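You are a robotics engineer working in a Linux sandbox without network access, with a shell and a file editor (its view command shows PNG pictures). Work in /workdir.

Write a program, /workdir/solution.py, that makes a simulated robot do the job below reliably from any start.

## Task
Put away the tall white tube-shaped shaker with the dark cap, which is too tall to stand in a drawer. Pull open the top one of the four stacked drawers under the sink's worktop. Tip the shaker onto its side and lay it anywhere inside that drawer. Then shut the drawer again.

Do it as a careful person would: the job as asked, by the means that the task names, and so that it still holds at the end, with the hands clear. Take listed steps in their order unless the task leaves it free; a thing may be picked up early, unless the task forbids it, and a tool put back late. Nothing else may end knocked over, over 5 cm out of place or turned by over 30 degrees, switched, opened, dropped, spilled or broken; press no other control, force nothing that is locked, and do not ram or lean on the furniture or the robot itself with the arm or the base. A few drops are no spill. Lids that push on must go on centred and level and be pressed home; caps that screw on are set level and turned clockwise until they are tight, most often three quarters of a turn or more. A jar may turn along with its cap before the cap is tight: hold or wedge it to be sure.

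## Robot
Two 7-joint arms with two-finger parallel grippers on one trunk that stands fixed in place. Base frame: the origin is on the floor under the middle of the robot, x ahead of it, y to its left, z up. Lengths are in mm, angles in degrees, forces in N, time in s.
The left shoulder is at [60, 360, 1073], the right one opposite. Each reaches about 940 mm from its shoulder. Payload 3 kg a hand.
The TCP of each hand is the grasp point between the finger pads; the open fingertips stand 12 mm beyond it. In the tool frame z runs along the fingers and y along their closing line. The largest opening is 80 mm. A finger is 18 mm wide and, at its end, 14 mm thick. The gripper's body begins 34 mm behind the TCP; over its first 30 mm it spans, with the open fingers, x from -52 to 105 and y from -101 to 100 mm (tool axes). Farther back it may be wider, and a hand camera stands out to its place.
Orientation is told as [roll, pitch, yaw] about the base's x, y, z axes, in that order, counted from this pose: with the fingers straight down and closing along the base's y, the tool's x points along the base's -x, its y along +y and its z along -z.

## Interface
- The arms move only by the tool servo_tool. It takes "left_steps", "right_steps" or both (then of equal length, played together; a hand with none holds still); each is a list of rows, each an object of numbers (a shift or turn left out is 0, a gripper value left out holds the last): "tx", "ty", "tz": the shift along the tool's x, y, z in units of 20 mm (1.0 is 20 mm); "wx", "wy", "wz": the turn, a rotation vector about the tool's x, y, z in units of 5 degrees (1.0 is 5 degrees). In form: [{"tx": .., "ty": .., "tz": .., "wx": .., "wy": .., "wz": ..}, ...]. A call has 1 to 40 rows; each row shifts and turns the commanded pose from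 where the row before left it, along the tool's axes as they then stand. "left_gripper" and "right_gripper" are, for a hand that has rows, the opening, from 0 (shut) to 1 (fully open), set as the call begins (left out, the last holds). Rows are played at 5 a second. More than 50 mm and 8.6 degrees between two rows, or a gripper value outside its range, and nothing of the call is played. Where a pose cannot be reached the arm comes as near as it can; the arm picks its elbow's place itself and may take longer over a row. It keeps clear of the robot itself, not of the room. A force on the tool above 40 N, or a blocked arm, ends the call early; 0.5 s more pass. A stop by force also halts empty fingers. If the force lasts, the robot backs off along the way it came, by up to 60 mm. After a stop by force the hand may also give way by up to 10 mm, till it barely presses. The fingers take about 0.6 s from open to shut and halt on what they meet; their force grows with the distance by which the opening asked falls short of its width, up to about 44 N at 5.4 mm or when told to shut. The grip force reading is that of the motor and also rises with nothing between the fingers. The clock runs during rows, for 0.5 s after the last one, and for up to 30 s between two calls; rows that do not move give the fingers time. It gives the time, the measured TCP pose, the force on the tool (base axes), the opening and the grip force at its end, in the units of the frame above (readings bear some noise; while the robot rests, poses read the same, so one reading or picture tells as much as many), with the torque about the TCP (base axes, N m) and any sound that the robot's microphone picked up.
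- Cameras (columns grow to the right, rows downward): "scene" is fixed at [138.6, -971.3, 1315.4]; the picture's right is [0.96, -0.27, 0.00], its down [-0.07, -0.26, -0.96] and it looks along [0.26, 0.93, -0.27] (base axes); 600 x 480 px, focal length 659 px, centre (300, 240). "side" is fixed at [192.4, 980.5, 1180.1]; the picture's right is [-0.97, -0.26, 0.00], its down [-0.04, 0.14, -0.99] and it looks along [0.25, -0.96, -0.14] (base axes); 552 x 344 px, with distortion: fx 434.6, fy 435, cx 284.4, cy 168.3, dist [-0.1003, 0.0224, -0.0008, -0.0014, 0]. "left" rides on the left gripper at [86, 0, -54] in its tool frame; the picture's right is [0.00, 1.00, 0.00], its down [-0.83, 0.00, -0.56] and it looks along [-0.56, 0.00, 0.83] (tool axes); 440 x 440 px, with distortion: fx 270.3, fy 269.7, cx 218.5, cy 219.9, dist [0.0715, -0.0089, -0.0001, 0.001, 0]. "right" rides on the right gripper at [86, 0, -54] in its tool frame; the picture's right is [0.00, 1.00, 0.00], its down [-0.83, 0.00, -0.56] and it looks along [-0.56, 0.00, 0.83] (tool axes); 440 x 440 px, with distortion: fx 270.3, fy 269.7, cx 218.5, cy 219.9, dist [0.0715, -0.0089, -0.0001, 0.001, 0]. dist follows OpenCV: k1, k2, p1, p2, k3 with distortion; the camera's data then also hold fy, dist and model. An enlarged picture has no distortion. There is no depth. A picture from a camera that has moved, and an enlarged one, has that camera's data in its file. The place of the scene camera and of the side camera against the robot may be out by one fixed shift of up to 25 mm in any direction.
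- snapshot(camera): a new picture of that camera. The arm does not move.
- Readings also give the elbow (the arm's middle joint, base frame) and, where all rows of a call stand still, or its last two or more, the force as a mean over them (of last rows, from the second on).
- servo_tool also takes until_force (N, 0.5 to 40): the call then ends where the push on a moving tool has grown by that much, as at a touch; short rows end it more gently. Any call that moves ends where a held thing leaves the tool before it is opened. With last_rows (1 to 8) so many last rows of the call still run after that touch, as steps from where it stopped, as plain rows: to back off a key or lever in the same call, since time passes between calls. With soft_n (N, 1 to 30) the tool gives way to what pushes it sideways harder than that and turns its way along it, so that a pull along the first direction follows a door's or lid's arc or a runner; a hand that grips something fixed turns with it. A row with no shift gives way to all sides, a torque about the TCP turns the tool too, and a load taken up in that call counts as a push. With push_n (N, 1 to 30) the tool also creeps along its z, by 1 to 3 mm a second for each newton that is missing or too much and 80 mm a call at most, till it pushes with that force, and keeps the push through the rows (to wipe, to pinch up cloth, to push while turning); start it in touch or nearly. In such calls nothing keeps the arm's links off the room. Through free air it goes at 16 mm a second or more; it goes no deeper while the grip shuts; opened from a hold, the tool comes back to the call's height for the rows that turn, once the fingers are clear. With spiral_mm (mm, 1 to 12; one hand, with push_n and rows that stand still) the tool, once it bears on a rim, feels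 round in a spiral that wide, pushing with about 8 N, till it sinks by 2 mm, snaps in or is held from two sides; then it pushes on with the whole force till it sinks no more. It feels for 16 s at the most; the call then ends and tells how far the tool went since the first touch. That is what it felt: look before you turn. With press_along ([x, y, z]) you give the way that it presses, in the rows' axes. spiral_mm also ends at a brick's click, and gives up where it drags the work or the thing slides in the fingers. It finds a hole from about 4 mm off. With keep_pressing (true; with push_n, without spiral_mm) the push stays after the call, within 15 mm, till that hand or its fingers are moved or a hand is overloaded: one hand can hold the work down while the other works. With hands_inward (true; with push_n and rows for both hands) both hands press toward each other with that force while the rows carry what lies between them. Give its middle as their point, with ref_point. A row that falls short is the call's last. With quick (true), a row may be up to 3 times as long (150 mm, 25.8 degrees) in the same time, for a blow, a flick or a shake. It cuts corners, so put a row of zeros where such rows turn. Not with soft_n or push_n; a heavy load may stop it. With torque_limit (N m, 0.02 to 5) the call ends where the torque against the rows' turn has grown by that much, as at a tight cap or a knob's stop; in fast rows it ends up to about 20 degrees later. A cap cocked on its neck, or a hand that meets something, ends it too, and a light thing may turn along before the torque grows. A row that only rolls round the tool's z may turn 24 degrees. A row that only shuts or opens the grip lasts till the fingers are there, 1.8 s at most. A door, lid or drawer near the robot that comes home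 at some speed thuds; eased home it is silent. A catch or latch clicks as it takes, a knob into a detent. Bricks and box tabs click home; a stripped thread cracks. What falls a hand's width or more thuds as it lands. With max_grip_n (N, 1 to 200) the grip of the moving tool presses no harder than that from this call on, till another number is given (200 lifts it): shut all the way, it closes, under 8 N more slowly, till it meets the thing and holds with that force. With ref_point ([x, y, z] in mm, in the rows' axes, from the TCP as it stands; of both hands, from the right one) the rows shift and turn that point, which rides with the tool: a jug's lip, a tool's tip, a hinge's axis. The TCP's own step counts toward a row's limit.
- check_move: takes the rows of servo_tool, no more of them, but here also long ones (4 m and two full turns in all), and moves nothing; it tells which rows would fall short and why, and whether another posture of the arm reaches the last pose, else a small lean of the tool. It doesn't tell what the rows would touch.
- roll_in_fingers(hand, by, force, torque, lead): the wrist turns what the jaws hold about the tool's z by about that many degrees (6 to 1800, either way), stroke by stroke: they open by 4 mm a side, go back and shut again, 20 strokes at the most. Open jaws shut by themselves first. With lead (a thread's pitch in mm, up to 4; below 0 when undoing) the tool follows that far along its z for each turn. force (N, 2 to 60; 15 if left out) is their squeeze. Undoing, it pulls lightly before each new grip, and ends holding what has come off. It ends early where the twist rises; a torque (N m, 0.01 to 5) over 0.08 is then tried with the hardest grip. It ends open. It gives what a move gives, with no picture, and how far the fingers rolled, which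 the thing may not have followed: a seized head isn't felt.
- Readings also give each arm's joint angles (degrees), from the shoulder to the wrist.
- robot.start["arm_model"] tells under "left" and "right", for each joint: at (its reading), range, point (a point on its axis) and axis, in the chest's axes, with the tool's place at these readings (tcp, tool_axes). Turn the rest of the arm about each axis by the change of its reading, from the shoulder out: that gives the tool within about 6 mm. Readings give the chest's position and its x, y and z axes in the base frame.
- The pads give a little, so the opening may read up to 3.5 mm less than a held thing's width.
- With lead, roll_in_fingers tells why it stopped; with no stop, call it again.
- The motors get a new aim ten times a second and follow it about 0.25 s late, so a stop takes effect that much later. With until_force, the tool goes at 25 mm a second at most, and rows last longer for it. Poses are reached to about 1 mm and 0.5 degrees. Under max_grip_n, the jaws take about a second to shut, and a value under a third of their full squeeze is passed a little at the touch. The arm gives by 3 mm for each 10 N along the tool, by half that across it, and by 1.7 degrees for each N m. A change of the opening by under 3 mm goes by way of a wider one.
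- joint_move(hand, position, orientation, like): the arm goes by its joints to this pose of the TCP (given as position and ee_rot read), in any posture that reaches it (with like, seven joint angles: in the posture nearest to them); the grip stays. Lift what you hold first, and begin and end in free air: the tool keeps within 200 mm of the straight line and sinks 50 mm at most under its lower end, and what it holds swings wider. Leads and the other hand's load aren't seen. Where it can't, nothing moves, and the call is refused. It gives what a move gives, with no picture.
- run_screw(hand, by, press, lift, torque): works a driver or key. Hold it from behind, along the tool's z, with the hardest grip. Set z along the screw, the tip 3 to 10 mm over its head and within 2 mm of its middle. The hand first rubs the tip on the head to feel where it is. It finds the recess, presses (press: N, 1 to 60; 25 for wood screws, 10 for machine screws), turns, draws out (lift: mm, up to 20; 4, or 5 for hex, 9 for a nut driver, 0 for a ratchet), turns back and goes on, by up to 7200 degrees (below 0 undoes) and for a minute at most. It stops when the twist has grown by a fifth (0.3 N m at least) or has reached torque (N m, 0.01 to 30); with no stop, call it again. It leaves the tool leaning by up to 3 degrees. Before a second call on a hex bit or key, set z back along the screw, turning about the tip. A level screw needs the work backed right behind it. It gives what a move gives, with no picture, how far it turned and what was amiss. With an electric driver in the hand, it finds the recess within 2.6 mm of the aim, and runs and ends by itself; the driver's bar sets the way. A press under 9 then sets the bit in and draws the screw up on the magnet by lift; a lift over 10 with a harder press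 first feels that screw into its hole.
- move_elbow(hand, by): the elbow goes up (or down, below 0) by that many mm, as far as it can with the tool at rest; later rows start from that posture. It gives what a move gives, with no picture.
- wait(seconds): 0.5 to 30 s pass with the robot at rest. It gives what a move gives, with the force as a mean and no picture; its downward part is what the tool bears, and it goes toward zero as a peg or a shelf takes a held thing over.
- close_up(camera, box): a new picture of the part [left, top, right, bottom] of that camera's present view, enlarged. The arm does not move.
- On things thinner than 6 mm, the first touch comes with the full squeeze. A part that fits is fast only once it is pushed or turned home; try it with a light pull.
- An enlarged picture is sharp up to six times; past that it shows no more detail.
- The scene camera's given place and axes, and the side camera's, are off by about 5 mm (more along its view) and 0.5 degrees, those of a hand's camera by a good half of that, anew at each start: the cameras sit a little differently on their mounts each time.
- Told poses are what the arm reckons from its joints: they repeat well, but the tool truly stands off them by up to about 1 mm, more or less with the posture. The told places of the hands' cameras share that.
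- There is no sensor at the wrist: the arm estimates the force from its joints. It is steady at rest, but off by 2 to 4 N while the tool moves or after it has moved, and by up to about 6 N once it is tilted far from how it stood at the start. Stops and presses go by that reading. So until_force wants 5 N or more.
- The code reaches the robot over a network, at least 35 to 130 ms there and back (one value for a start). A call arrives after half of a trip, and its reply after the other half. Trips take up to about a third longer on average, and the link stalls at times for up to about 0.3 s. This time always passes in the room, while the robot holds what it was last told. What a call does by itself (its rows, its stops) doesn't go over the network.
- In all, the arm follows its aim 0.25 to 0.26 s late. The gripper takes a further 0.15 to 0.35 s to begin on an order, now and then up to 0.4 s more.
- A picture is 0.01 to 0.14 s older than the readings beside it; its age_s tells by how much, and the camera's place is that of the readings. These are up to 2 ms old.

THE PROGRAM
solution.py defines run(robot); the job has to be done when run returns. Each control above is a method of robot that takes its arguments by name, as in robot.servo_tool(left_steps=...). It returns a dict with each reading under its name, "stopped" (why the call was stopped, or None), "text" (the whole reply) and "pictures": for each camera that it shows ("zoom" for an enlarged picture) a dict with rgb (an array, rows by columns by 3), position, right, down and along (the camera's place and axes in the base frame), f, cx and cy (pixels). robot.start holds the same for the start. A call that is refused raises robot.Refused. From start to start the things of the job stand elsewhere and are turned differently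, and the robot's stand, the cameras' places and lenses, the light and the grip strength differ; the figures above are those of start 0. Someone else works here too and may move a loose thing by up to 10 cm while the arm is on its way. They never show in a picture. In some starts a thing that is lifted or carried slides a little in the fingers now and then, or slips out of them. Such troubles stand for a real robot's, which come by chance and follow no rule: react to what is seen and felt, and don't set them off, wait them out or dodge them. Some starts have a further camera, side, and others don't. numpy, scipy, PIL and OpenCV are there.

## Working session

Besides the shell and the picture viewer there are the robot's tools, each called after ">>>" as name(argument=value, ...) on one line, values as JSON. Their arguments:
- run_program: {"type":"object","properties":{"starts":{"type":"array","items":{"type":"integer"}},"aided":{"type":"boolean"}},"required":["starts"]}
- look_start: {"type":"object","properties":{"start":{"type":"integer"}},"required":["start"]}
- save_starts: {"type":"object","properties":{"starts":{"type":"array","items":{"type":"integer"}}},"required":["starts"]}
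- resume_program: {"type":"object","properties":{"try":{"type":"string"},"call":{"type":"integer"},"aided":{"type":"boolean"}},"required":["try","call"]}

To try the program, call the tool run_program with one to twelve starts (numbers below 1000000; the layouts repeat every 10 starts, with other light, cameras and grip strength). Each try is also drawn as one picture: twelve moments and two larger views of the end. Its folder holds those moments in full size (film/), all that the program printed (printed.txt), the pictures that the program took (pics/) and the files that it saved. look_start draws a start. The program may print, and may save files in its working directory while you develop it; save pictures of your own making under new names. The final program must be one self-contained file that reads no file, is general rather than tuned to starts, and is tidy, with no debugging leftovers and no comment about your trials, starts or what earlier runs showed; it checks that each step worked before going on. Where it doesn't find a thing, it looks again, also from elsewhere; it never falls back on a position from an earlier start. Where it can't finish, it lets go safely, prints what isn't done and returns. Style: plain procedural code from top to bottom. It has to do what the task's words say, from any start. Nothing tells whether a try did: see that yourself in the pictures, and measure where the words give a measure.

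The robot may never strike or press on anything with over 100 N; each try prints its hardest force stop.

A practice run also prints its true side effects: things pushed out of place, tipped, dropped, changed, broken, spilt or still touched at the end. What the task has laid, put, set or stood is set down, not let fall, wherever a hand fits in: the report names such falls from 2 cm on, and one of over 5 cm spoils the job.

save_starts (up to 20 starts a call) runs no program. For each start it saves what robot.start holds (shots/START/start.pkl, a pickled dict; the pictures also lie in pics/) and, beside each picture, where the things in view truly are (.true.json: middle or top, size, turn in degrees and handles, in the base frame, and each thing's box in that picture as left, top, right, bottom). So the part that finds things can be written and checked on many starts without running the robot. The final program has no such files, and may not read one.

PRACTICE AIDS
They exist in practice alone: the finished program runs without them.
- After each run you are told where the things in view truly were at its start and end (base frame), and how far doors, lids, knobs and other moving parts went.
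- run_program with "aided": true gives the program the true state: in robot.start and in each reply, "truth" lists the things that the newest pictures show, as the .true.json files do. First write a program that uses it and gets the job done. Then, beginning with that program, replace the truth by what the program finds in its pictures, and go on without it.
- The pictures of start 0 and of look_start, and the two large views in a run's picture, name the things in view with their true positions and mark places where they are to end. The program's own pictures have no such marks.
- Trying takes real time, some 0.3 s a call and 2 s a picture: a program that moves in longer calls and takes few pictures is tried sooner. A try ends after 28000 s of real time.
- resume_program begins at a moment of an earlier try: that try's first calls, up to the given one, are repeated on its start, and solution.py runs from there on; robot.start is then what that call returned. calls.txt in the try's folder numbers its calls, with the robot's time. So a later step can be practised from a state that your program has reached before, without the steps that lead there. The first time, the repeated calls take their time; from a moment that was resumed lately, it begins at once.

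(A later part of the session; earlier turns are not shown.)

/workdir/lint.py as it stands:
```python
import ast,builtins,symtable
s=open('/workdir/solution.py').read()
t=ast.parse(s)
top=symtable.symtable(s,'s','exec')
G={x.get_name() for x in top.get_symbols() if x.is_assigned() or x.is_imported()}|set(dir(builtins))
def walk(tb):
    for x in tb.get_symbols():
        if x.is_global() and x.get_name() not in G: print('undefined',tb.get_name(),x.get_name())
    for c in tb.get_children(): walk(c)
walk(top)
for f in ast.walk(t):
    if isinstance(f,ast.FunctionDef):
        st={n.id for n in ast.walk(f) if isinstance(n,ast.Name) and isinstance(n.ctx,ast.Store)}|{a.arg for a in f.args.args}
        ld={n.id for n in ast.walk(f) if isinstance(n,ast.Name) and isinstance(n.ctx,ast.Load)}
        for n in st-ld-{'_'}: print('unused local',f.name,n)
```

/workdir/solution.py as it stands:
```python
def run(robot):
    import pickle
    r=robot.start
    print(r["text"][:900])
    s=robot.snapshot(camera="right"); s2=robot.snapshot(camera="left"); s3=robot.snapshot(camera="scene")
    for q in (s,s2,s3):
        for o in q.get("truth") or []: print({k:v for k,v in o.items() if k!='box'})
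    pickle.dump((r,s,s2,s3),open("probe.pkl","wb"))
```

```bash
cd /workdir && cat build.sh && ./build.sh final && python3 lint.py; awk 'length>120' solution.py; diff solution.py old/final2.py && echo same; wc -l solution.py
```

```text
#!/bin/bash
# build.sh [final]
cd /workdir
if [ "$1" = final ]; then cat src/a_head.py src/b_plan.py src/c_see.py src/d_task.py | grep -v '# DEBUG' > solution.py
else cat src/a_head.py src/b_plan.py src/c_see.py src/d_task.py src/e_log.py > solution.py; fi
python3 -m py_compile solution.py && wc solution.py; python3 -m pyflakes solution.py 2>/dev/null
 1151  7382 57115 solution.py
same
1151 solution.py
```

```bash
cd /workdir && cat src/a_head.py src/b_plan.py
```

```text
"""Put the tall shaker away in the top drawer of the sink unit.

Lengths are in mm and angles in degrees. The unit's frame has its origin on
the floor under the top drawer's knob, with u pointing into the unit, v to its
left and z up. A pose is a pair (position, rotation matrix) in the base frame.
The shaker's place is a pair (middle of its foot, direction to its cap).
"""
import warnings

import cv2
import numpy as np
from scipy.spatial.transform import Rotation

warnings.filterwarnings("ignore", "Gimbal lock")

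TRIES = 6
HANDS = ("left", "right")
UP = np.array([0.0, 0.0, 1.0])
TOOL_DOWN = np.diag([-1.0, 1.0, -1.0])

# The sink unit, in its own frame.
WORKTOP, WORKTOP_UNDERSIDE = 910.0, 870.0
FRONT_EDGE, BACK_EDGE, RIGHT_END, LEFT_END = -19.0, 600.0, -323.0, 1780.0
SINK_EDGE = 460.0
WORKTOP_SPANS = (0.0, BACK_EDGE - 30), (RIGHT_END + 20, SINK_EDGE)
KNOB_HEIGHT, KNOB_WIDTH = 796.0, 35.0
FACE, FACE_BACK, FACE_HALF_WIDTH, FACE_TOP = 22.0, 42.0, 299.0, 865.0
BOX_FRONT, BOX_HALF_WIDTH = 54.0, 256.0
BOX_FLOOR, BOX_RIM = 760.0, 838.0
WIDE_OPEN, KNOB_STANDOFF = 300.0, 55.0

# The shaker and the jar that stands near it.
RADIUS, LENGTH, GRIP_HEIGHT = 27.0, 176.0, 88.0
JAR_RADIUS, JAR_HEIGHT = 30.0, 89.0

# How things look: zones of (colour, weights of the outline's parts, from, to, radius).
SHAKER_ZONES = (("yellow", (0.3, 0.2, 0.3, 0.2, 0), 85, 109, 27), ("dark", (0.3, 0.25, 0, 0.25, 0.2), 149, 172, 26.5))
JAR_ZONES = (("orange", (0.25, 0.25, 0.25, 0.25, 0), 2, 70, 30), ("dark", (0.3, 0.25, 0, 0.25, 0.2), 77, 90, 26))
KNOB_ZONE = ("brass", (0.3, 0.1, 0, 0.1, 0.5), -3, 3, 15.7)
SHADE_BOUNDS = (85, 109, 122, 149, 172)  # heights on the shaker at which its shade changes

# The robot.
LEAST_ROOM, LIFT = 1.0, 30.0
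STAND_FRONT, STAND_HALF_WIDTH, STAND_TOP = 160.0, 490.0, 740.0
CAMERA_PLACE = np.array([86.0, 0.0, -54.0])
CAMERA_AXES = np.array([[0, 1, 0], [-0.827, 0, -0.562], [-0.562, 0, 0.827]]).T
PAD_OUTLINE = ((10, 1.5, 9.3), (10, -8.4, 9.3), (10, -8.4, -6.3), (-8, -7.5, -6.3))

# Places for the left hand's camera (mirrored for the right), each with a spot of the unit to face.
VIEWPOINTS = (((330, 400, 1330), (200, 80, 950)), ((450, 290, 1380), (250, 280, 930)),
              ((260, 290, 1400), (-60, 0, 850)), ((470, 430, 1290), (250, -120, 930)))


class Trouble(Exception):
    """A step did not work; the message says what was seen or felt."""


# ---------------------------------------------------------------- geometry

def unit(vector):
    vector = np.asarray(vector, float)
    return vector / np.maximum(np.linalg.norm(vector, axis=-1, keepdims=True), 1e-9)


def turn(axis, degrees):
    """Rotation matrices about an axis, one for each angle."""
    return Rotation.from_rotvec(np.radians(degrees)[..., None] * unit(axis)).as_matrix()


def combinations(*options):
    """Every combination of the options, as one flat array for each."""
    return [each.ravel().astype(float) for each in np.meshgrid(*options, indexing="ij")]


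def grid(*options):
    """Every combination of the options, one to a row."""
    return np.column_stack(combinations(*options))


def triples(x, y, z):
    return np.stack(np.broadcast_arrays(x, y, z), -1).astype(float)


def from_unit(job, u, v, z):
    return triples(u, v, z) @ turn(UP, job["heading"]).T + job["origin"]


def to_unit(job, points):
    return (points - job["origin"]) @ turn(UP, job["heading"])


def inward(job):
    return turn(UP, job["heading"])[:, 0]


def tool_pose(job, hand):
    reading = job["reading"]
    angles = Rotation.from_euler("xyz", reading[hand + "_ee_rot"], degrees=True)
    return np.array(reading[hand + "_position"], float), angles.as_matrix() @ TOOL_DOWN


def joints(job, hand):
    return np.array(job["reading"][hand + "_joint angles"], float)


def finger_gap(job, hand):
    return job["reading"][hand + "_finger_gap"]


def other(hand):
    return HANDS[hand == "left"]


def middle_of(shaker):
    return shaker[0] + shaker[1] * LENGTH / 2


def displacement(before, after):
    """How far either end of the shaker has gone between two places."""
    return max(np.linalg.norm(after[0] - before[0] + along * (after[1] - before[1])) for along in (0, LENGTH))


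# -------------------------------------------------------------- kinematics

def read_arm(start, hand):
    """The arm's joints, and balls that cover its links, as at the start."""
    model = start["arm_model"][hand]
    chest = np.array(start["chest position"])
    point, axis = np.array(model["point"]) + chest, unit(model["axis"])
    tool = Rotation.from_matrix(np.array(model["tool_axes"]).T).as_matrix()
    low, high = np.array(model["range"]).T + [[3], [-3]]
    low[3], high[3], high[5] = 34, 145, 150  # the elbow neither straight nor folded, and the wrist not folded
    shoulder, elbow, wrist = point[1], point[3], point[4]
    knuckle = point[6] + tool[:, 2] * ((wrist - point[6]) @ tool[:, 2])
    upper = unit(point[2] - shoulder)
    fore = axis[4] * np.sign(axis[4] @ (wrist - elbow))
    balls = [(1, shoulder + side * axis[1], 60) for side in (-72, 72)]
    balls += [(1, shoulder + along * upper, 64) for along in (70, 140, 210, 275)]
    balls += [(2, elbow + side * axis[3], 64) for side in (-54, 54)]
    balls += [(3, wrist - back * fore, 64) for back in (330, 270, 215)]
    balls += [(4, wrist - back * fore + side * axis[5], radius)
              for back, side, radius in ((160, 50, 52), (105, 80, 44), (55, 88, 46), (0, 75, 62))]
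    balls += [(5, wrist, 60), (5, (wrist + knuckle) / 2, 54)]
    balls += [(5, knuckle + along * tool[:, 2], 50) for along in (-38, 0, 38)]
    link, centre, radius = map(np.array, zip(*balls))
    return {"at": np.array(model["at"]), "low": low, "high": high, "point": point,
            "axis": axis, "tcp": np.array(model["tcp"]) + chest, "tool": tool,
            "ball link": link, "ball centre": centre, "ball radius": radius}


def link_motions(arm, postures):
    """How each link is turned and shifted from the start, for many postures."""
    angles = np.radians(postures - arm["at"])[:, :, None, None]
    turned, shift = np.eye(3)[None], np.zeros((1, 3))
    turns, shifts = [], []
    for index, (axis, point) in enumerate(zip(arm["axis"], arm["point"])):
        cross, angle = np.cross(np.eye(3), axis), angles[:, index]
        after = turned @ (np.eye(3) + np.sin(angle) * cross + (1 - np.cos(angle)) * (cross @ cross))
        turned, shift = after, shift + (turned - after) @ point
        turns.append(turned)
        shifts.append(shift)
    return np.stack(turns, 1), np.stack(shifts, 1)


def forward(arm, postures):
    turns, shifts = link_motions(arm, postures)
    return turns[:, 6] @ arm["tcp"] + shifts[:, 6], turns[:, 6] @ arm["tool"]


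def solve(arm, position, rotation, postures, rounds):
    """Bring postures to tool poses by least joint motion, as the servo does.

    Gives the postures and by how much each misses its pose.
    """
    for remaining in range(rounds, -1, -1):
        turns, shifts = link_motions(arm, postures)
        tcp = turns[:, 6] @ arm["tcp"] + shifts[:, 6]
        twist = rotation @ (turns[:, 6] @ arm["tool"]).transpose(0, 2, 1)
        error = np.hstack([(position - tcp) / 300, Rotation.from_matrix(twist).as_rotvec()])
        if not remaining:
            return postures, 300 * np.linalg.norm(error, axis=1)
        axes = np.einsum("nkij,kj->nki", turns, arm["axis"])
        levers = tcp[:, None] - np.einsum("nkij,kj->nki", turns, arm["point"]) - shifts
        effect = np.concatenate([np.cross(axes, levers) / 300, axes], 2)
        damped = effect.transpose(0, 2, 1) @ effect + 5e-4 * np.eye(6)
        step = np.degrees(effect @ np.linalg.solve(damped, error[..., None]))[..., 0]
        step *= 30 / np.maximum(30, np.abs(step).max(1, keepdims=True))
        postures = np.clip(postures + step, arm["low"], arm["high"])


# --------------------------------------------------------------- clearance

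def hand_balls(gap=None):
    """Balls (x, y, z, radius) in the tool's frame that outline the gripper.

    Without a gap, the fingers are left out.
    """
    balls = [(x, y, z, 8) for x in (-12, 12) for y in np.linspace(-95, 95, 8) for z in (-45, -105)]
    balls += [(x, y, -75, 8) for x in (-12, 12) for y in (-95, 95)]
    balls += [(0, y, -75, 24) for y in (-75, -25, 25, 75)]
    balls += [(-48, y, z, 5) for y in (-12, 12) for z in (-52, -80)]
    balls += [(93, 0, -68, 20), (68, 0, -83, 9), (46, 0, -91, 9), (0, 0, -132, 47)]
    balls += [(0, y, -125, 20) for y in (-75, 75)]
    if gap is not None:
        balls += [(0, side * (gap / 2 + y), z, radius) for side in (-1, 1)
                  for y, z, radius in ((7, 2, 10), (13, -13, 10), (18, -28, 12))]
    return np.array(balls, float)


def across(axis):
    """Two directions at right angles to an axis and to each other."""
    first = unit(np.cross(axis, [0.31, 0.17, 0.05] + 2 * np.roll(axis, 1, -1) * [1, -1, 1]))
    return first, np.cross(axis, first)


def shaker_balls(foot, axis):
    """Balls (x, y, z, radius) that outline the shaker."""
    rim = turn(axis, np.arange(0, 360, 30)) @ across(axis)[0] * (RADIUS - 3)
    balls = [(*(foot + along * axis + point), 4) for along in (4, LENGTH - 4) for point in rim]
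    balls += [(*(foot + along * axis), RADIUS) for along in np.linspace(RADIUS, LENGTH - RADIUS, 7)]
    return np.array(balls)


def block(job, u, v, z):
    """An obstacle (middle, half sizes, heading, rounding) square to the unit."""
    spans = np.array([u, v, z], float)
    return from_unit(job, *spans.mean(1)), np.ptp(spans, axis=1) / 2, job["heading"], 0.0


def post(foot, height, radius):
    return np.array(foot) + UP * height / 2, UP * height / 2, 0.0, radius


def named_solids(job):
    """The room and the fixed parts of the robot."""
    out, whole = job["opening"], (RIGHT_END, LEFT_END)
    face, box = (-FACE_HALF_WIDTH, FACE_HALF_WIDTH), (-BOX_HALF_WIDTH, BOX_HALF_WIDTH)
    named = {
        "worktop": [block(job, (FRONT_EDGE, BACK_EDGE), whole, (WORKTOP_UNDERSIDE, WORKTOP))],
        "wall": [block(job, (BACK_EDGE - 30, 900), (-1500, 2500), (0, 2500))],
        "tap": [block(job, (290, BACK_EDGE), (640, LEFT_END), (WORKTOP, 1300))],
        "cabinet": [block(job, (FACE, BACK_EDGE), whole, (BOX_RIM + 10, WORKTOP_UNDERSIDE)),
                    block(job, (-10, BACK_EDGE), whole, (0, 675)),
                    block(job, (FACE, BACK_EDGE), (face[1], LEFT_END), (0, WORKTOP_UNDERSIDE))],
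        "drawer": [block(job, (FACE - out, FACE_BACK - out), face, (726, FACE_TOP)),
                   block(job, (FACE_BACK - out, BOX_FRONT - out), box, (740, BOX_RIM)),
                   block(job, (FACE - out, FACE), (box[1], box[1] + 14), (740, BOX_RIM)),
                   block(job, (FACE - out, FACE), (box[0] - 14, box[0]), (740, BOX_RIM))],
        "drawer floor": [block(job, (FACE - out, BACK_EDGE), box, (726, BOX_FLOOR))],
        "knob": [block(job, (-10 - out, FACE - out), (-18, 18), KNOB_HEIGHT + np.array([-18, 18]))],
        "robot": [(np.array([STAND_FRONT - 180, 0, STAND_TOP - 20]),
                   np.array([195, STAND_HALF_WIDTH + 15, 35]), 0.0, 0.0),
                  post((0, 0, 0), STAND_TOP, 110), post((-170, 0, STAND_TOP), 1000, 70)],
        "jar": [], "shaker": []}
    if job["jar"] is not None:
        named["jar"] = [post(job["jar"], JAR_HEIGHT + 3, JAR_RADIUS + 4)]
    if job["shaker"] is not None:
        axis = job["shaker"][1]
        level = np.array([LENGTH / 2 * np.hypot(*axis[:2]), 0, max(RADIUS, LENGTH / 2 * abs(axis[2]))])
        heading = np.degrees(np.arctan2(axis[1], axis[0]))
        named["shaker"] = [(middle_of(job["shaker"]), level, heading, RADIUS + 3)]
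    return named


def obstacles(job, without=()):
    return [solid for name, solids in named_solids(job).items() if name not in without for solid in solids]


def distance_to_solids(solids, centres, radii):
    """The least distance of each set of balls from upright, rounded boxes."""
    x, y, z = np.moveaxis(centres, -1, 0).astype(np.float32, order="C")
    least = np.full(x.shape, np.inf, np.float32)
    for middle, half, heading, rounding in solids:
        (mx, my, mz), (hx, hy, hz) = middle.tolist(), half.tolist()
        cos, sin = turn(UP, heading)[:2, 0].tolist()
        dx = np.maximum(np.abs((x - mx) * cos + (y - my) * sin) - hx, 0)
        dy = np.maximum(np.abs((y - my) * cos - (x - mx) * sin) - hy, 0)
        side, dz = np.sqrt(dx * dx + dy * dy) - rounding, np.abs(z - mz) - hz
        inside = np.minimum(np.maximum(side, dz), 0)
        least = np.minimum(least, np.sqrt(np.maximum(side, 0) ** 2 + np.maximum(dz, 0) ** 2) + inside)
    return (least - radii).min(-1)


def distance_between(centres, radii, other_centres, other_radii):
    """The least distance between two sets of balls, for each posture."""
    a, b = centres.astype(np.float32), other_centres.astype(np.float32)
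    squares = (a * a).sum(-1)[..., None] + (b * b).sum(-1)[..., None, :] - 2 * a @ b.swapaxes(-1, -2)
    return ((np.sqrt(np.abs(squares)) - other_radii.astype(np.float32)).min(-1) - radii).min(-1)


def place_balls(balls, position, rotation):
    return balls[:, :3] @ rotation.swapaxes(-1, -2) + position[..., None, :]


def arm_balls(arm, postures, carried):
    """Centres and radii of the balls of the links and of what rides on the tool."""
    turns, shifts = link_motions(arm, postures)
    link = arm["ball link"]
    links = np.einsum("nkij,kj->nki", turns[:, link], arm["ball centre"]) + shifts[:, link]
    tool = place_balls(carried, turns[:, 6] @ arm["tcp"] + shifts[:, 6], turns[:, 6] @ arm["tool"])
    return np.concatenate([links, tool], 1), np.concatenate([arm["ball radius"], carried[:, 3]])


def clearance(job, hand, postures, carried, without=()):
    """How far the arm stays from the room and from the robot in each posture."""
    arm, idle = job["arms"][hand], job["arms"][other(hand)]
    centres, radii = arm_balls(arm, postures.reshape(-1, 7), carried)
    link = np.concatenate([arm["ball link"], np.full(len(carried), 6)])
    moving, hand_end = link >= 2, link >= 5
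    bases = [post(each["point"][1] - UP * 333, 300, 95) for each in (arm, idle)]
    least = distance_to_solids(obstacles(job, without) + bases, centres[:, moving], radii[moving])
    idle_hand = np.array([(0, y, -60, 75) for y in (-55, 55)] + [(85, 0, -70, 35)], float)
    idle_centres, idle_radii = arm_balls(idle, joints(job, other(hand))[None], idle_hand)
    least = np.minimum(least, distance_between(centres, radii, idle_centres[0], idle_radii + 25))
    for near, far, spare in ((link <= 1, hand_end, 15), (link == 3, link == 6, 5)):
        own = distance_between(centres[:, far], radii[far], centres[:, near], radii[near] + spare)
        least = np.minimum(least, own)
    return least.reshape(postures.shape[:-1])


# ---------------------------------------------------------------- planning

def strain(arm, paths):
    """A cost for joints that come near their limits or swing fast along a path."""
    room = np.minimum(paths - arm["low"], arm["high"] - paths).min(1)
    swing = np.abs(np.diff(paths, axis=1)).max((1, 2), initial=0)
    return (np.maximum(14 - room, 0) ** 2).sum(1) / 6 + 3 * np.maximum(swing - 12, 0)


def make_plans(job, hand, places, rotation, carried, bias, without=(), openings=None):
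    """Plans for a hand to pass, in straight lines, along any of some rows of places.

    Row n is places[n], taken with the tool turned as rotation[n], and is liked
    the less, the greater bias[n] is. The drawer stands at openings[k] when the
    tool is at place k. A plan is (cost, hand, n, the posture at the first place).
    """
    arm = job["arms"][hand]
    stages = [{**job, "opening": opening} for opening in openings or [job["opening"]] * places.shape[1]]
    usable = (np.linalg.norm(places - 207 * rotation[:, None, :, 2] - arm["point"][1], axis=2) < 805).all(1)
    for stop, stage in enumerate(stages):
        balls = place_balls(carried, places[usable, stop], rotation[usable])
        usable[usable] = distance_to_solids(obstacles(stage, without), balls, carried[:, 3]) > LEAST_ROOM
    if not usable.any():
        return []
    which = np.resize(job["random"].permutation(np.flatnonzero(usable)), min(2400, 40 * usable.sum()))
    spread = job["random"].normal(size=(len(which), 7)) * [40, 30, 45, 20, 70, 25, 70]
    spread *= job["random"].uniform(0, 1.3, (len(which), 1))
    paths = np.clip(joints(job, hand) + spread, arm["low"], arm["high"])[:, None]
    room = np.full(len(which), np.inf)
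    for stop, stage in enumerate(stages):
        postures, miss = solve(arm, places[which, stop], rotation[which], paths[:, -1], 4 if stop else 24)
        paths = np.concatenate([paths, postures[:, None]], 1)
        room[miss >= 1] = 0
        if (miss < 1).any():
            room[miss < 1] = np.minimum(room[miss < 1], clearance(stage, hand, postures[miss < 1], carried, without))
        which, paths, room = which[room > LEAST_ROOM], paths[room > LEAST_ROOM], room[room > LEAST_ROOM]
        if not len(which):
            return []
    paths = paths[:, 1:]
    way = np.abs(paths[:, 0] - joints(job, hand)) @ [1, 1, 1, 1, 0.7, 0.7, 0.4] / 14
    cost = bias[which] + way + strain(arm, paths) + np.maximum(22 - room, 0) ** 2 / 4
    return [(cost[n], hand, which[n], paths[n, 0]) for n in range(len(which))]


def least_cost(plans):
    return min((plan[0] for plan in plans), default=np.inf)


def drop_height(job, points):
    """How far something at these points would fall."""
    u, v, z = np.moveaxis(to_unit(job, points), -1, 0)
    on_worktop = (u > FRONT_EDGE) & (v > RIGHT_END + 40) & (v < SINK_EDGE - 20)
    on_drawer = (u > BOX_FRONT + 20 - job["opening"]) & (np.abs(v) < BOX_HALF_WIDTH - 30)
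    return z - np.where(on_worktop, WORKTOP, np.where(on_drawer, BOX_FLOOR + 60, 500))


def fill_in(corners, count):
    """Evenly spaced points on each leg of paths that are given by their corners."""
    share = np.linspace(0, 1, count + 1)[1:, None]
    legs = corners[:, :-1, None] + share * np.diff(corners, axis=1)[:, :, None]
    return legs.reshape(len(corners), -1, corners.shape[-1])


def find_route(job, hand, goal, carried, load=None):
    """The corners of a clear path of the joints to a posture, or None.

    The path is to gain room as it leaves its ends; less of that is asked the
    longer the search goes on. With a load, a point in the tool's frame, it
    keeps that point low over the worktop and the open drawer.
    """
    arm, ends = job["arms"][hand], np.array([joints(job, hand), goal])
    room_at_ends = clearance(job, hand, ends, carried) - 3
    least = min(8, room_at_ends.min())

    def wanted(paths):
        return np.minimum((room_at_ends + np.abs(paths[:, :, None] - ends).max(-1)).min(-1), 30)

    best, spreads = np.linspace(*ends, 5), (0, 12, 25, 12, 6, 45, 25, 10, 5, 70, 40, 20, 10, 5, 10, 5)
    for attempt, spread in enumerate(spreads):
        corners = np.repeat(best[None], 70 if spread else 1, 0)
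        noise = job["random"].normal(size=(len(corners) - 1, 4, 7))
        corners[1:, 1:4] += spread * (0.5 * noise[:, :1] + 0.4 * noise[:, 1:])
        corners[:, 1:4] = np.clip(corners[:, 1:4], arm["low"], arm["high"])
        paths = fill_in(corners, 10)
        room = clearance(job, hand, paths, carried)
        cost = np.linalg.norm(np.diff(corners, axis=1), axis=2).sum(1) / 10
        cost += np.maximum(wanted(paths) + 3 - room, 0).sum(1) / 2 + np.maximum(least + 3 - room, 0).sum(1) * 2
        if load is not None:
            position, rotation = forward(arm, paths.reshape(-1, 7))
            cost += drop_height(job, position + rotation @ load).reshape(room.shape).mean(1) / 3
        best = corners[cost.argmin()]
        path, share = fill_in(best[None], 50), 1 - attempt / len(spreads)
        clear = (clearance(job, hand, path, carried) > least + share * (wanted(path) - least)).all()
        if clear and (load is None or attempt >= 4):
            return best if attempt else ends
    return None


# ------------------------------------------------------------------ motion

def order(job, control, **arguments):
    """Give the robot an order and keep its readings; tells why it stopped, if it did."""
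    job["reading"] = getattr(job["robot"], control)(**arguments)
    log_order(job, control, arguments)  # DEBUG
    return job["reading"]["stopped"]


def straight_rows(pose, targets, step):
    """Servo rows that lead from a pose through the targets in straight lines."""
    rows = []
    for target in targets:
        shift, twist = target[0] - pose[0], Rotation.from_matrix(pose[1].T @ target[1]).as_rotvec()
        count = int(max(np.linalg.norm(shift) / step, np.degrees(np.linalg.norm(twist)) / 4)) + 1
        for row in range(count):
            rotation = pose[1] @ Rotation.from_rotvec(twist * row / count).as_matrix()
            values = np.concatenate([shift @ rotation / 20, np.degrees(twist) / 5]) / count
            rows.append(dict(zip(("tx", "ty", "tz", "wx", "wy", "wz"), values.tolist())))
        pose = target
    return rows


def glide(job, hand, targets, step=16, **options):
    """Move the tool through poses in straight lines; tells why it stopped, if it did."""
    rows = straight_rows(tool_pose(job, hand), targets, step)
    for first in range(0, len(rows), 40):
        stopped = order(job, "servo_tool", **{hand + "_steps": rows[first:first + 40]}, **options)
        if stopped:
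            return stopped
    return None


def shift_tool(job, hand, shift, **options):
    position, rotation = tool_pose(job, hand)
    return glide(job, hand, [(position + shift, rotation)], **options)


def set_fingers(job, hand, gap, **options):
    rows = {hand + "_steps": [{"tz": 0.0}] * 7, hand + "_gripper": gap / 80}
    return order(job, "servo_tool", **rows, **options)


def is_gripping(job, hand, width):
    return abs(finger_gap(job, hand) - width) < 8 and job["reading"][hand + "_gripper_force"] > 8


def grip(job, hand, width, **options):
    """Shut the fingers on something of this width; a jolt halts them, so they may need telling again."""
    for _ in range(4):
        if not set_fingers(job, hand, 0, **options) and is_gripping(job, hand, width):
            return
    raise Trouble(f"the fingers shut to {finger_gap(job, hand):.0f} mm, not on something {width:.0f} mm wide")


def let_go(job, hand, gap=80, back=70):
    """Open the fingers and draw the hand straight back, as far as there is room."""
    set_fingers(job, hand, gap)
    position, rotation = tool_pose(job, hand)
    places = position - np.linspace(0, back, 8)[:, None] * rotation[:, 2]
    postures, miss = solve(job["arms"][hand], places, rotation, np.tile(joints(job, hand), (8, 1)), 8)
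    room = clearance(job, hand, postures, hand_balls(), ["shaker"])
    free = np.minimum.accumulate((miss < 3) & (room > min(room[0], 0) - 8))
    glide(job, hand, [(place, rotation) for place in places[free][-1:]])


def follow_route(job, hand, corners, carried):
    """Go along a path of the joints in legs that are short where it is tight; False if one is refused."""
    for begin, end in zip(corners, corners[1:]):
        leg = np.clip(clearance(job, hand, np.linspace(begin, end, 30), carried).min(), 12, 35)
        postures = np.linspace(begin, end, int(np.abs(end - begin).max() / leg) + 2)[1:]
        for posture, position, rotation in zip(postures, *forward(job["arms"][hand], postures)):
            angles = Rotation.from_matrix(rotation @ TOOL_DOWN).as_euler("xyz", degrees=True)
            try:
                stopped = order(job, "joint_move", hand=hand, position=position.tolist(),
                                orientation=angles.tolist(), like=posture.tolist())
            except job["robot"].Refused:
                log('REFUSED', joints(job, hand), posture)  # DEBUG
                return False
            if stopped:
                raise Trouble(f"the {hand} arm stopped on its way: {stopped}")
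    return True


def start_best_plan(job, plans, carried, purpose, load=None):
    """Take an arm to the first place of the best plan that it can get to; gives the hand and the row."""
    for _ in range(8):
        if not plans:
            break
        hand, row, posture = min(plans, key=lambda plan: plan[0])[1:]
        corners = find_route(job, hand, posture, carried, load)
        log('plan', purpose, len(plans), least_cost(plans), hand, row, posture, corners is not None)  # DEBUG
        log_route(job, hand, corners, carried)  # DEBUG
        if corners is not None and follow_route(job, hand, corners, carried):
            return hand, row
        plans = [plan for plan in plans if plan[1] != hand or np.abs(plan[3] - posture).max() > 15]
    raise Trouble(f"no clear way was found to {purpose}")


def stand_back(job, hand, viewpoint=VIEWPOINTS[0]):
    """Take a hand up to its own side, from where its camera overlooks the work, unless it is there."""
    eyes = (viewpoint[0] + np.array([(0, 0, 0), (70, 60, 0), (70, -40, 90)])) * (1, 1 if hand == "left" else -1, 1)
    number, spin = combinations(range(len(eyes)), range(0, 360, 30))
    eye, carried = eyes[number.astype(int)], hand_balls(80)
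    ahead = unit(from_unit(job, *viewpoint[1]) - eye)
    right = unit(np.cross(ahead, UP))
    facing = np.stack([right, np.cross(ahead, right), ahead], -1) @ turn(UP, spin)
    rotation = facing @ turn([1, 0, 0], -6) @ CAMERA_AXES.T  # keeps the fingers out of the line of sight
    position, (here, turned) = eye - rotation @ CAMERA_PLACE, tool_pose(job, hand)
    if (np.linalg.norm(position - here, axis=1) + 100 * np.abs(rotation - turned).max((1, 2))).min() > 12:
        plans = make_plans(job, hand, position[:, None], rotation, carried, 4 * number)
        start_best_plan(job, plans, carried, "a viewpoint")
```

```bash
cd /workdir && cat src/c_see.py
```

```text
# ---------------------------------------------------------------- pictures

def free_depth(job, eye, rays):
    """How far rays of sight get before the robot, the worktop or the drawer stops them."""
    arms = [arm_balls(job["arms"][hand], joints(job, hand)[None], hand_balls(finger_gap(job, hand))) for hand in HANDS]
    offsets = np.vstack([centres[0] - eye for centres, _ in arms]).astype(np.float32)
    radii = np.hstack([radii for _, radii in arms])
    along, squares = rays @ offsets.T, (offsets ** 2).sum(1)
    hit = (squares - along ** 2 < (radii + 5) ** 2) & (along > 0) & (squares > (radii + 10) ** 2)
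    depth = np.where(hit, along - radii, 1e5).min(-1)
    if job["origin"] is not None:
        solids = named_solids(job)
        for middle, half, heading, _ in solids["worktop"] + solids["drawer"]:
            axes = turn(UP, heading)
            ends = ((middle - eye) @ axes + np.array([-half, half])[:, None, None]) / (rays @ axes + 1e-9)
            entry, leaving = ends.min(0).max(-1), ends.max(0).min(-1)
            depth = np.where((0 < entry) & (entry + 40 < leaving), np.minimum(depth, entry + 40), depth)
    return depth


def sample(image, pixels):
    return cv2.remap(image, np.ascontiguousarray(pixels, np.float32), None, cv2.INTER_LINEAR)


def contrast(view, lines, colour, reach):
    """How well each line (a row of points) has more of a colour to its left than to its right.

    The colour is read about that reach away from the line. The result runs from
    -1 to 1, and a part that the camera cannot see counts as 0.
    """
    offsets = (lines - view["eye"]).astype(np.float32)
    projected = offsets @ view["matrix"].T.astype(np.float32)
    ahead = np.maximum(projected[..., 2:], 1)
    pixels = np.where(ahead > 1, projected[..., :2] / ahead, -1e4)
    middle, course = (pixels[:, 1:] + pixels[:, :-1]) / 2, np.diff(pixels, axis=1)
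    aside = unit(course[..., ::-1] * [1, -1]) * np.maximum(reach * view["focal"] / ahead[:, 1:], 1.2)
    distance = np.linalg.norm(offsets[:, 1:] + offsets[:, :-1], axis=-1) / 2
    left, right = middle + aside, middle - aside
    seen = (sample(view["depth"], left) > distance) & (sample(view["depth"], right) > distance)
    return (np.tanh(sample(view[colour], left) - sample(view[colour], right)) * seen).mean(1)


def best_fit(score, guesses, steps, reach):
    """Improve on the best few guesses in ever smaller steps; gives the values and their score.

    score(rows of values, reach) rates guesses, and forgives errors as large as the reach.
    """
    marks = np.hstack([score(guesses[first:first + 3000], reach) for first in range(0, len(guesses), 3000)])
    moves = grid(*[np.linspace(-step, step, 7) for step in steps])
    results = []
    for _ in range(3):
        values = guesses[marks.argmax()]
        marks[(np.abs(guesses - values) <= 3 * np.array(steps)).all(1)] = -np.inf
        for scale in (1, 0.6, 0.4, 0.25, 0.15, 0.08):
            values = values + scale * moves[score(values + scale * moves, scale * reach).argmax()]
        results.append((values, score(values[None], reach / 3)[0]))
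    return max(results, key=lambda result: result[1])


def camera_shift(job, hand, view):
    """How far a hand's camera is off its given place, judged by where it has seen the open fingers' pads."""
    position, rotation = tool_pose(job, hand)
    pad = fill_in(np.array([PAD_OUTLINE]), 5)[0] - [0, finger_gap(job, hand) / 2, 0]
    measured = job["camera shifts"][hand]

    def score(shifts, reach):
        return sum(contrast(view, position + (line - shifts[:, None]) @ rotation.T, "dark", reach)
                   for line in (pad, pad[::-1] * [1, -1, 1])) / 2

    if finger_gap(job, hand) > 58:
        shift, mark = best_fit(score, grid(*[range(-8, 9)] * 3), (1, 1, 1), 1)
        log('pads', hand, shift, '%.2f' % mark)  # DEBUG
        if mark > 0.4:
            measured.append(shift)
    return rotation @ np.median(measured or [np.zeros(3)], 0)


def make_view(job, picture, camera):
    """A picture made ready for measuring: free of distortion and split into telling colours."""
    log_picture(job, picture, camera)  # DEBUG
    lens = np.array([[picture["f"], 0, picture["cx"]],
                     [0, picture.get("fy", picture["f"]), picture["cy"]], [0, 0, 1]])
    framed = np.dstack([picture["rgb"], np.ones(picture["rgb"].shape[:2])]).astype(np.float32)
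    framed = cv2.undistort(framed, lens, np.array(picture.get("dist", np.zeros(5)), float))
    red, green, blue, inside = np.moveaxis(cv2.GaussianBlur(framed, (0, 0), 0.7), -1, 0)
    light = (red + green + blue) / 3 + 12
    view = {"eye": np.array(picture["position"], float), "focal": picture["f"],
            "matrix": lens @ np.array([picture["right"], picture["down"], picture["along"]]),
            "depth": np.where(inside > 0.99, 1e5, 0).astype(np.float32),
            "blue": np.log(blue + 40) / 0.3, "dark": -np.log(light + 20) / 0.3, "orange": (red - blue) / light / 0.35,
            "yellow": np.maximum((np.minimum(green, 2.5 * green - 1.5 * red) - blue) / light, -0.04) / 0.1,
            "brass": (np.minimum(2 * green - red, red) - 0.7 * blue) / light / 0.15}
    if camera in HANDS:
        view["eye"] += camera_shift(job, camera, view)
    rows, columns = np.mgrid[1.5:light.shape[0]:4, 1.5:light.shape[1]:4]
    rays = unit(triples(columns, rows, 1) @ np.linalg.inv(view["matrix"]).T).astype(np.float32)
    depth = cv2.resize(free_depth(job, view["eye"], rays), light.shape[::-1], interpolation=cv2.INTER_NEAREST)
    view["depth"] = cv2.erode(np.minimum(view["depth"], depth.astype(np.float32)), np.ones((3, 3)))
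    return view


def look(job, camera):
    return make_view(job, job["robot"].snapshot(camera=camera)["pictures"][camera], camera)


def outline(eye, foot, axis, low, high, radius):
    """Lines round the part of a cylinder between two heights, as seen from the eye.

    Gives the near half of its lower rim, its right side, the near half of its
    upper rim, its left side, and the rim that bounds its upper end.
    """
    foot, axis = np.broadcast_arrays(foot, axis)
    foot, axis = foot[:, None], axis[:, None]
    height = ((eye - foot) * axis).sum(-1, keepdims=True)
    front = eye - foot - height * axis
    limit = np.arccos(radius / np.maximum(np.linalg.norm(front, axis=-1, keepdims=True), radius + 0.5))
    front = unit(front)
    right, share = np.cross(axis, front), np.linspace(-1, 1, 7)[:, None]
    end = np.where(height > high, np.pi + (np.pi - limit) * share, -limit * share)
    rise = (low + high + (high - low) * share[::2]) / 2
    return [foot + along * axis + radius * (np.cos(angle) * front + np.sin(angle) * right)
            for along, angle in ((low, 0.85 * limit * share), (rise, limit), (high, -0.85 * limit * share),
                                 (rise[::-1], -limit), (high, end))]


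def zone_score(view, foot, axis, zone, reach):
    """How well a coloured zone of a cylinder shows where it should."""
    colour, weights, *sizes = zone
    lines = outline(view["eye"], foot, axis, *sizes)
    return sum(weight * contrast(view, line, colour, reach) for weight, line in zip(weights, lines) if weight)


def thing_score(views, foot, axis, zones, reach):
    """How well all the zones of a thing show in the views; 1 is perfect in one view."""
    marks = np.array([[zone_score(view, foot, axis, zone, reach) for zone in zones] for view in views])
    return (marks.min(1) + marks.mean(1)).sum(0) / 2


def shading_score(view, feet, axes):
    """The share of a close view's light and dark that the shaker's parts account for, in each of these places."""
    pixels = grid(*[np.arange(5, size, 10) for size in view["dark"].shape[::-1]])
    pixels = pixels[sample(view["depth"], pixels[None])[0] > 70]
    shade = sample(cv2.blur(view["dark"], (5, 5)), pixels[None])[0]
    rays = unit(triples(*pixels.T, 1) @ np.linalg.inv(view["matrix"]).T).astype(np.float32)
    eyes, axes = (view["eye"] - feet).astype(np.float32), axes.astype(np.float32)
    height, climb = (eyes * axes).sum(1, keepdims=True), axes @ rays.T
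    slant, nearing = 1 - climb ** 2 + 1e-6, height * climb - eyes @ rays.T
    chord = nearing ** 2 - slant * ((eyes ** 2).sum(1, keepdims=True) - height ** 2 - (RADIUS - 0.5) ** 2)
    entry, leaving = (height + climb * (nearing + side * np.sqrt(np.abs(chord))) / slant for side in (-1, 1))
    hit = (chord > 0) & (nearing > 0) & (np.minimum(entry, leaving) < LENGTH) & (np.maximum(entry, leaving) > 0)
    kinds = len(SHADE_BOUNDS) + 2
    part = (hit * (np.digitize(entry, SHADE_BOUNDS) + 1) + kinds * np.arange(len(feet))[:, None]).ravel()
    sums = np.bincount(part, np.tile(unit(shade - shade.mean()), len(feet)), kinds * len(feet))
    return (sums ** 2 / (np.bincount(part, minlength=len(sums)) + 3)).reshape(-1, kinds).sum(1)


def edge_scores(views, rows, reach):
    """How well the worktop's front edge and its right end show, for rows of the unit's (x, y, heading).

    It tells against the right end if the front edge goes on beyond it.
    """
    axes, origin = turn(UP, rows[:, 2]), rows[:, None, :] * [1, 1, 0]
    edges = ((0, triples(FRONT_EDGE, np.linspace(680, RIGHT_END, 21), WORKTOP)),
             (1, triples(np.linspace(FRONT_EDGE, 480, 11), RIGHT_END, WORKTOP)),
             (0, triples(FRONT_EDGE, RIGHT_END - np.linspace(30, 330, 7), WORKTOP)))
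    marks = np.zeros((3, len(rows)))
    for number, (normal, edge) in enumerate(edges):
        edge = edge @ axes.swapaxes(1, 2) + origin
        for view in views:
            inside = ((view["eye"] - edge[:, 0]) * axes[:, :, normal]).sum(1)
            lower = edge - (inside < 0)[:, None, None] * (WORKTOP - WORKTOP_UNDERSIDE) * UP
            mark = contrast(view, lower, "blue", reach) - (inside < 0) * contrast(view, lower, "orange", reach) / 2
            steepness = np.cos(np.arctan2(inside, view["eye"][2] - WORKTOP))
            marks[number] += mark * steepness ** (1 if reach > 12 else 2)
    return np.array([marks[0], marks[1] - np.maximum(marks[2], 0) / 2])


def drawer_score(job, view, rows, reach):
    """How well the knob and the far top edge of the drawer's face show, for rows of the knob's (u, v)."""
    in_front = to_unit(job, view["eye"])[0] < rows[:, :1] + FACE
    knob = zone_score(view, from_unit(job, *rows.T, KNOB_HEIGHT), -inward(job), KNOB_ZONE, reach)
    u = rows[:, :1] + np.where(in_front, FACE_BACK, FACE)
    edge = from_unit(job, u, np.where(in_front, 1, -1) * np.linspace(-90, 90, 9), FACE_TOP)
    steepness = np.maximum(unit(view["eye"] - edge[:, 4])[:, 2], 0)
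    return in_front[:, 0] * knob + (u[:, 0] < FRONT_EDGE - 20) * steepness * contrast(view, edge, "orange", 2 * reach)


def search(job, views, zones, upright, floor, u, v):
    """The best place, and its score, for a thing that stands or lies within spans of u and v."""
    def places(rows):
        spot = from_unit(job, rows[:, 0], rows[:, 1], floor)
        axis = np.tile(UP, (len(rows), 1)) if upright else turn(UP, rows[:, 2])[:, :, 0]
        return (spot if upright else spot + RADIUS * UP - 130 * axis), axis

    options = [np.arange(*u, 8), np.arange(*v, 8)] + ([] if upright else [range(0, 360, 20)])
    values, mark = best_fit(lambda rows, reach: thing_score(views, *places(rows), zones, reach),
                            grid(*options), (7, 7, 12)[:len(options)], 7)
    foot, axis = places(values[None])
    log('search', zones[0][0], len(views), upright, floor, to_unit(job, foot[0]), 100 * axis[0], '%.2f' % mark)  # DEBUG
    return (foot[0], axis[0]), mark


# ---------------------------------------------------------- finding things

def fit_unit(job, views, guesses, steps, reach):
    """Place the unit by its worktop's edges; gives the score of the edge that shows less well."""
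    def score(rows, within):
        marks = edge_scores(views, rows, within)
        return marks.sum(0) + 2 * marks.min(0)

    values, _ = best_fit(score, guesses, steps, reach)
    job["origin"], job["heading"] = values * [1, 1, 0], values[2]
    log('unit', len(views), values, 100 * edge_scores(views, values[None], reach / 3).ravel())  # DEBUG
    return edge_scores(views, values[None], reach / 3).min()


def find_unit(job):
    """Find the unit roughly with all cameras, then closely with those of the hands."""
    start = job["robot"].start
    at_start, pictures = {**job, "origin": None, "reading": start}, start["pictures"]
    fixed = [make_view(at_start, pictures[camera], camera) for camera in pictures if camera not in HANDS]
    views = [make_view(at_start, pictures[hand], hand) for hand in HANDS]
    ahead, aside, heading = combinations(range(250, 1151, 40), range(-800, 801, 50), range(-90, 91, 5))
    anywhere = np.einsum("nij,nj->ni", turn(UP, heading), triples(ahead, aside, heading))
    for eye, _ in VIEWPOINTS:
        fit_unit(job, fixed + views, anywhere, (35, 35, 4), 35)
        for hand in HANDS:
            stand_back(job, hand, (eye, (100, RIGHT_END + 160, WORKTOP)))
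        views += [look({**job, "origin": None}, hand) for hand in HANDS]
        nearby = grid(range(-90, 91, 10), range(-90, 91, 10), range(-5, 6)) + job["origin"] + job["heading"] * UP
        if fit_unit(job, views, nearby, (8, 8, 1), 10) > 0.85:
            return
    raise Trouble("the worktop's corner is not to be seen")


def find_jar(job, views):
    """Note where the jar stands, if the views show it, and clearly better there than where it was."""
    (foot, _), mark = search(job, views, JAR_ZONES, True, WORKTOP, *WORKTOP_SPANS)
    earlier = 0 if job["jar"] is None else thing_score(views, job["jar"][None], UP, JAR_ZONES, 7 / 3)[0]
    log('jar', '%.2f %.2f' % (mark, earlier))  # DEBUG
    if mark > max(0.42, earlier + 0.2):
        job["jar"] = foot


def find_shaker(job, views):
    """Where the shaker stands or lies, on the worktop or in the open drawer, or None."""
    floors = [(WORKTOP, *WORKTOP_SPANS)]
    if job["opening"] > 100:
        floors.append((BOX_FLOOR, (BOX_FRONT + 20 - job["opening"], 120), (20 - BOX_HALF_WIDTH, BOX_HALF_WIDTH - 20)))
    best, best_mark = None, 0.55
    for upright in (True, False):
        for floor in floors:
            place, mark = search(job, views, SHAKER_ZONES, upright, *floor)
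            if mark > best_mark:
                best, best_mark = place, mark
            if best_mark > 0.75:
                return best
    return best


def survey(job):
    """Find the shaker and the jar with both hands' cameras, from other viewpoints if need be."""
    shaker = None
    for viewpoint in VIEWPOINTS:
        for hand in HANDS:
            stand_back(job, hand, viewpoint)
        views = [look(job, hand) for hand in HANDS]
        find_jar(job, views)
        shaker = shaker or find_shaker(job, views)
        job["shaker"] = shaker or job["shaker"]
        if shaker and job["jar"] is not None:
            return
    if not shaker:
        raise Trouble("the shaker is nowhere to be seen")


def find_shaker_again(job, views):
    """Measure the shaker's place anew, round about where it was."""
    upright = job["shaker"][1][2] > 0.7
    u, v, z = to_unit(job, middle_of(job["shaker"]))
    floor = WORKTOP if z > WORKTOP else BOX_FLOOR
    place, mark = search(job, views, SHAKER_ZONES, upright, floor, (u - 140, u + 140), (v - 140, v + 140))
    if mark < 0.42:
        raise Trouble("the shaker is not seen where it was")
    job["shaker"] = place


def find_held_shaker(job):
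    """Measure anew how the shaker sits in the fingers; only gravity is likely to have changed that."""
    hand, (foot, axis) = job["hand"], job["held"]
    if not is_gripping(job, hand, 2 * RADIUS):
        raise Trouble("the shaker slipped out of the fingers")
    position, rotation = tool_pose(job, hand)
    views, weights = (look(job, hand), look(job, other(hand))), ((0.3, 0.7), (0.2, 0.2))
    before = np.array([-foot @ axis, foot @ np.cross(axis, [0, 1, 0]), 0])
    doubt = (0.001, 0.03, 0.03) if (rotation @ axis)[2] > 0.7 else (0.001, 0.005, 0.006)

    def places(rows):
        """A row is the grip's height on the shaker, how far its axis lies beyond the grip, and its turn."""
        axes = turn([0, 1, 0], rows[:, 2]) @ axis
        return rows[:, 1:2] * np.cross(axes, [0, 1, 0]) - rows[:, :1] * axes, axes

    def score(rows, reach):
        feet, axes = np.array(places(rows)) @ rotation.T
        edges = sum(weight * zone_score(view, position + feet, axes, zone, reach)
                    for view, pair in zip(views, weights) for zone, weight in zip(SHAKER_ZONES, pair))
        unlikely = np.abs(rows - before) @ doubt + 0.03 * np.maximum(1 - rows[:, 1], 0)
        return edges + 1.5 * shading_score(views[0], position + feet, axes) - unlikely

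    values, _ = best_fit(score, grid(range(50, 161, 4), range(-1, 18, 3), range(-48, 49, 4)), (3, 3, 3), 3)
    log('in hand', before, values, '%.2f' % _)  # DEBUG
    job["held"] = tuple(part[0] for part in places(values[None]))
    log_held(job)  # DEBUG


def find_knob(job, hand):
    """Where the knob is; if that is clearly not where it should be, the drawer's opening is put right."""
    views, expected = [], -job["opening"]
    position, rotation = tool_pose(job, hand)
    if to_unit(job, position + rotation @ CAMERA_PLACE)[0] > expected + FACE:  # the drawer's face hides it
        return from_unit(job, expected, 0, KNOB_HEIGHT)

    def score(rows, reach):
        doubt = np.minimum(np.abs(rows - [expected, 0]) / 100, 0.2).sum(1)
        return sum(drawer_score(job, view, rows, reach) for view in views) - doubt

    for camera, farthest, needed in ((hand, expected + 41, 0.3), (other(hand), 20, 0.2)):
        views.append(look(job, camera))
        (u, v), mark = best_fit(score, grid(np.arange(expected - 40, farthest, 4), range(-24, 25, 4)), (3, 3), 4)
        log('knob seen', hand, expected, u, v, '%.2f' % mark)  # DEBUG
        if mark > needed:
            if abs(u - expected) > 9:
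                job["opening"] = max(-u, 0.0)
            return from_unit(job, (u - job["opening"]) / 2, v / 2, KNOB_HEIGHT)
    raise Trouble("the drawer's knob is not to be seen")
```

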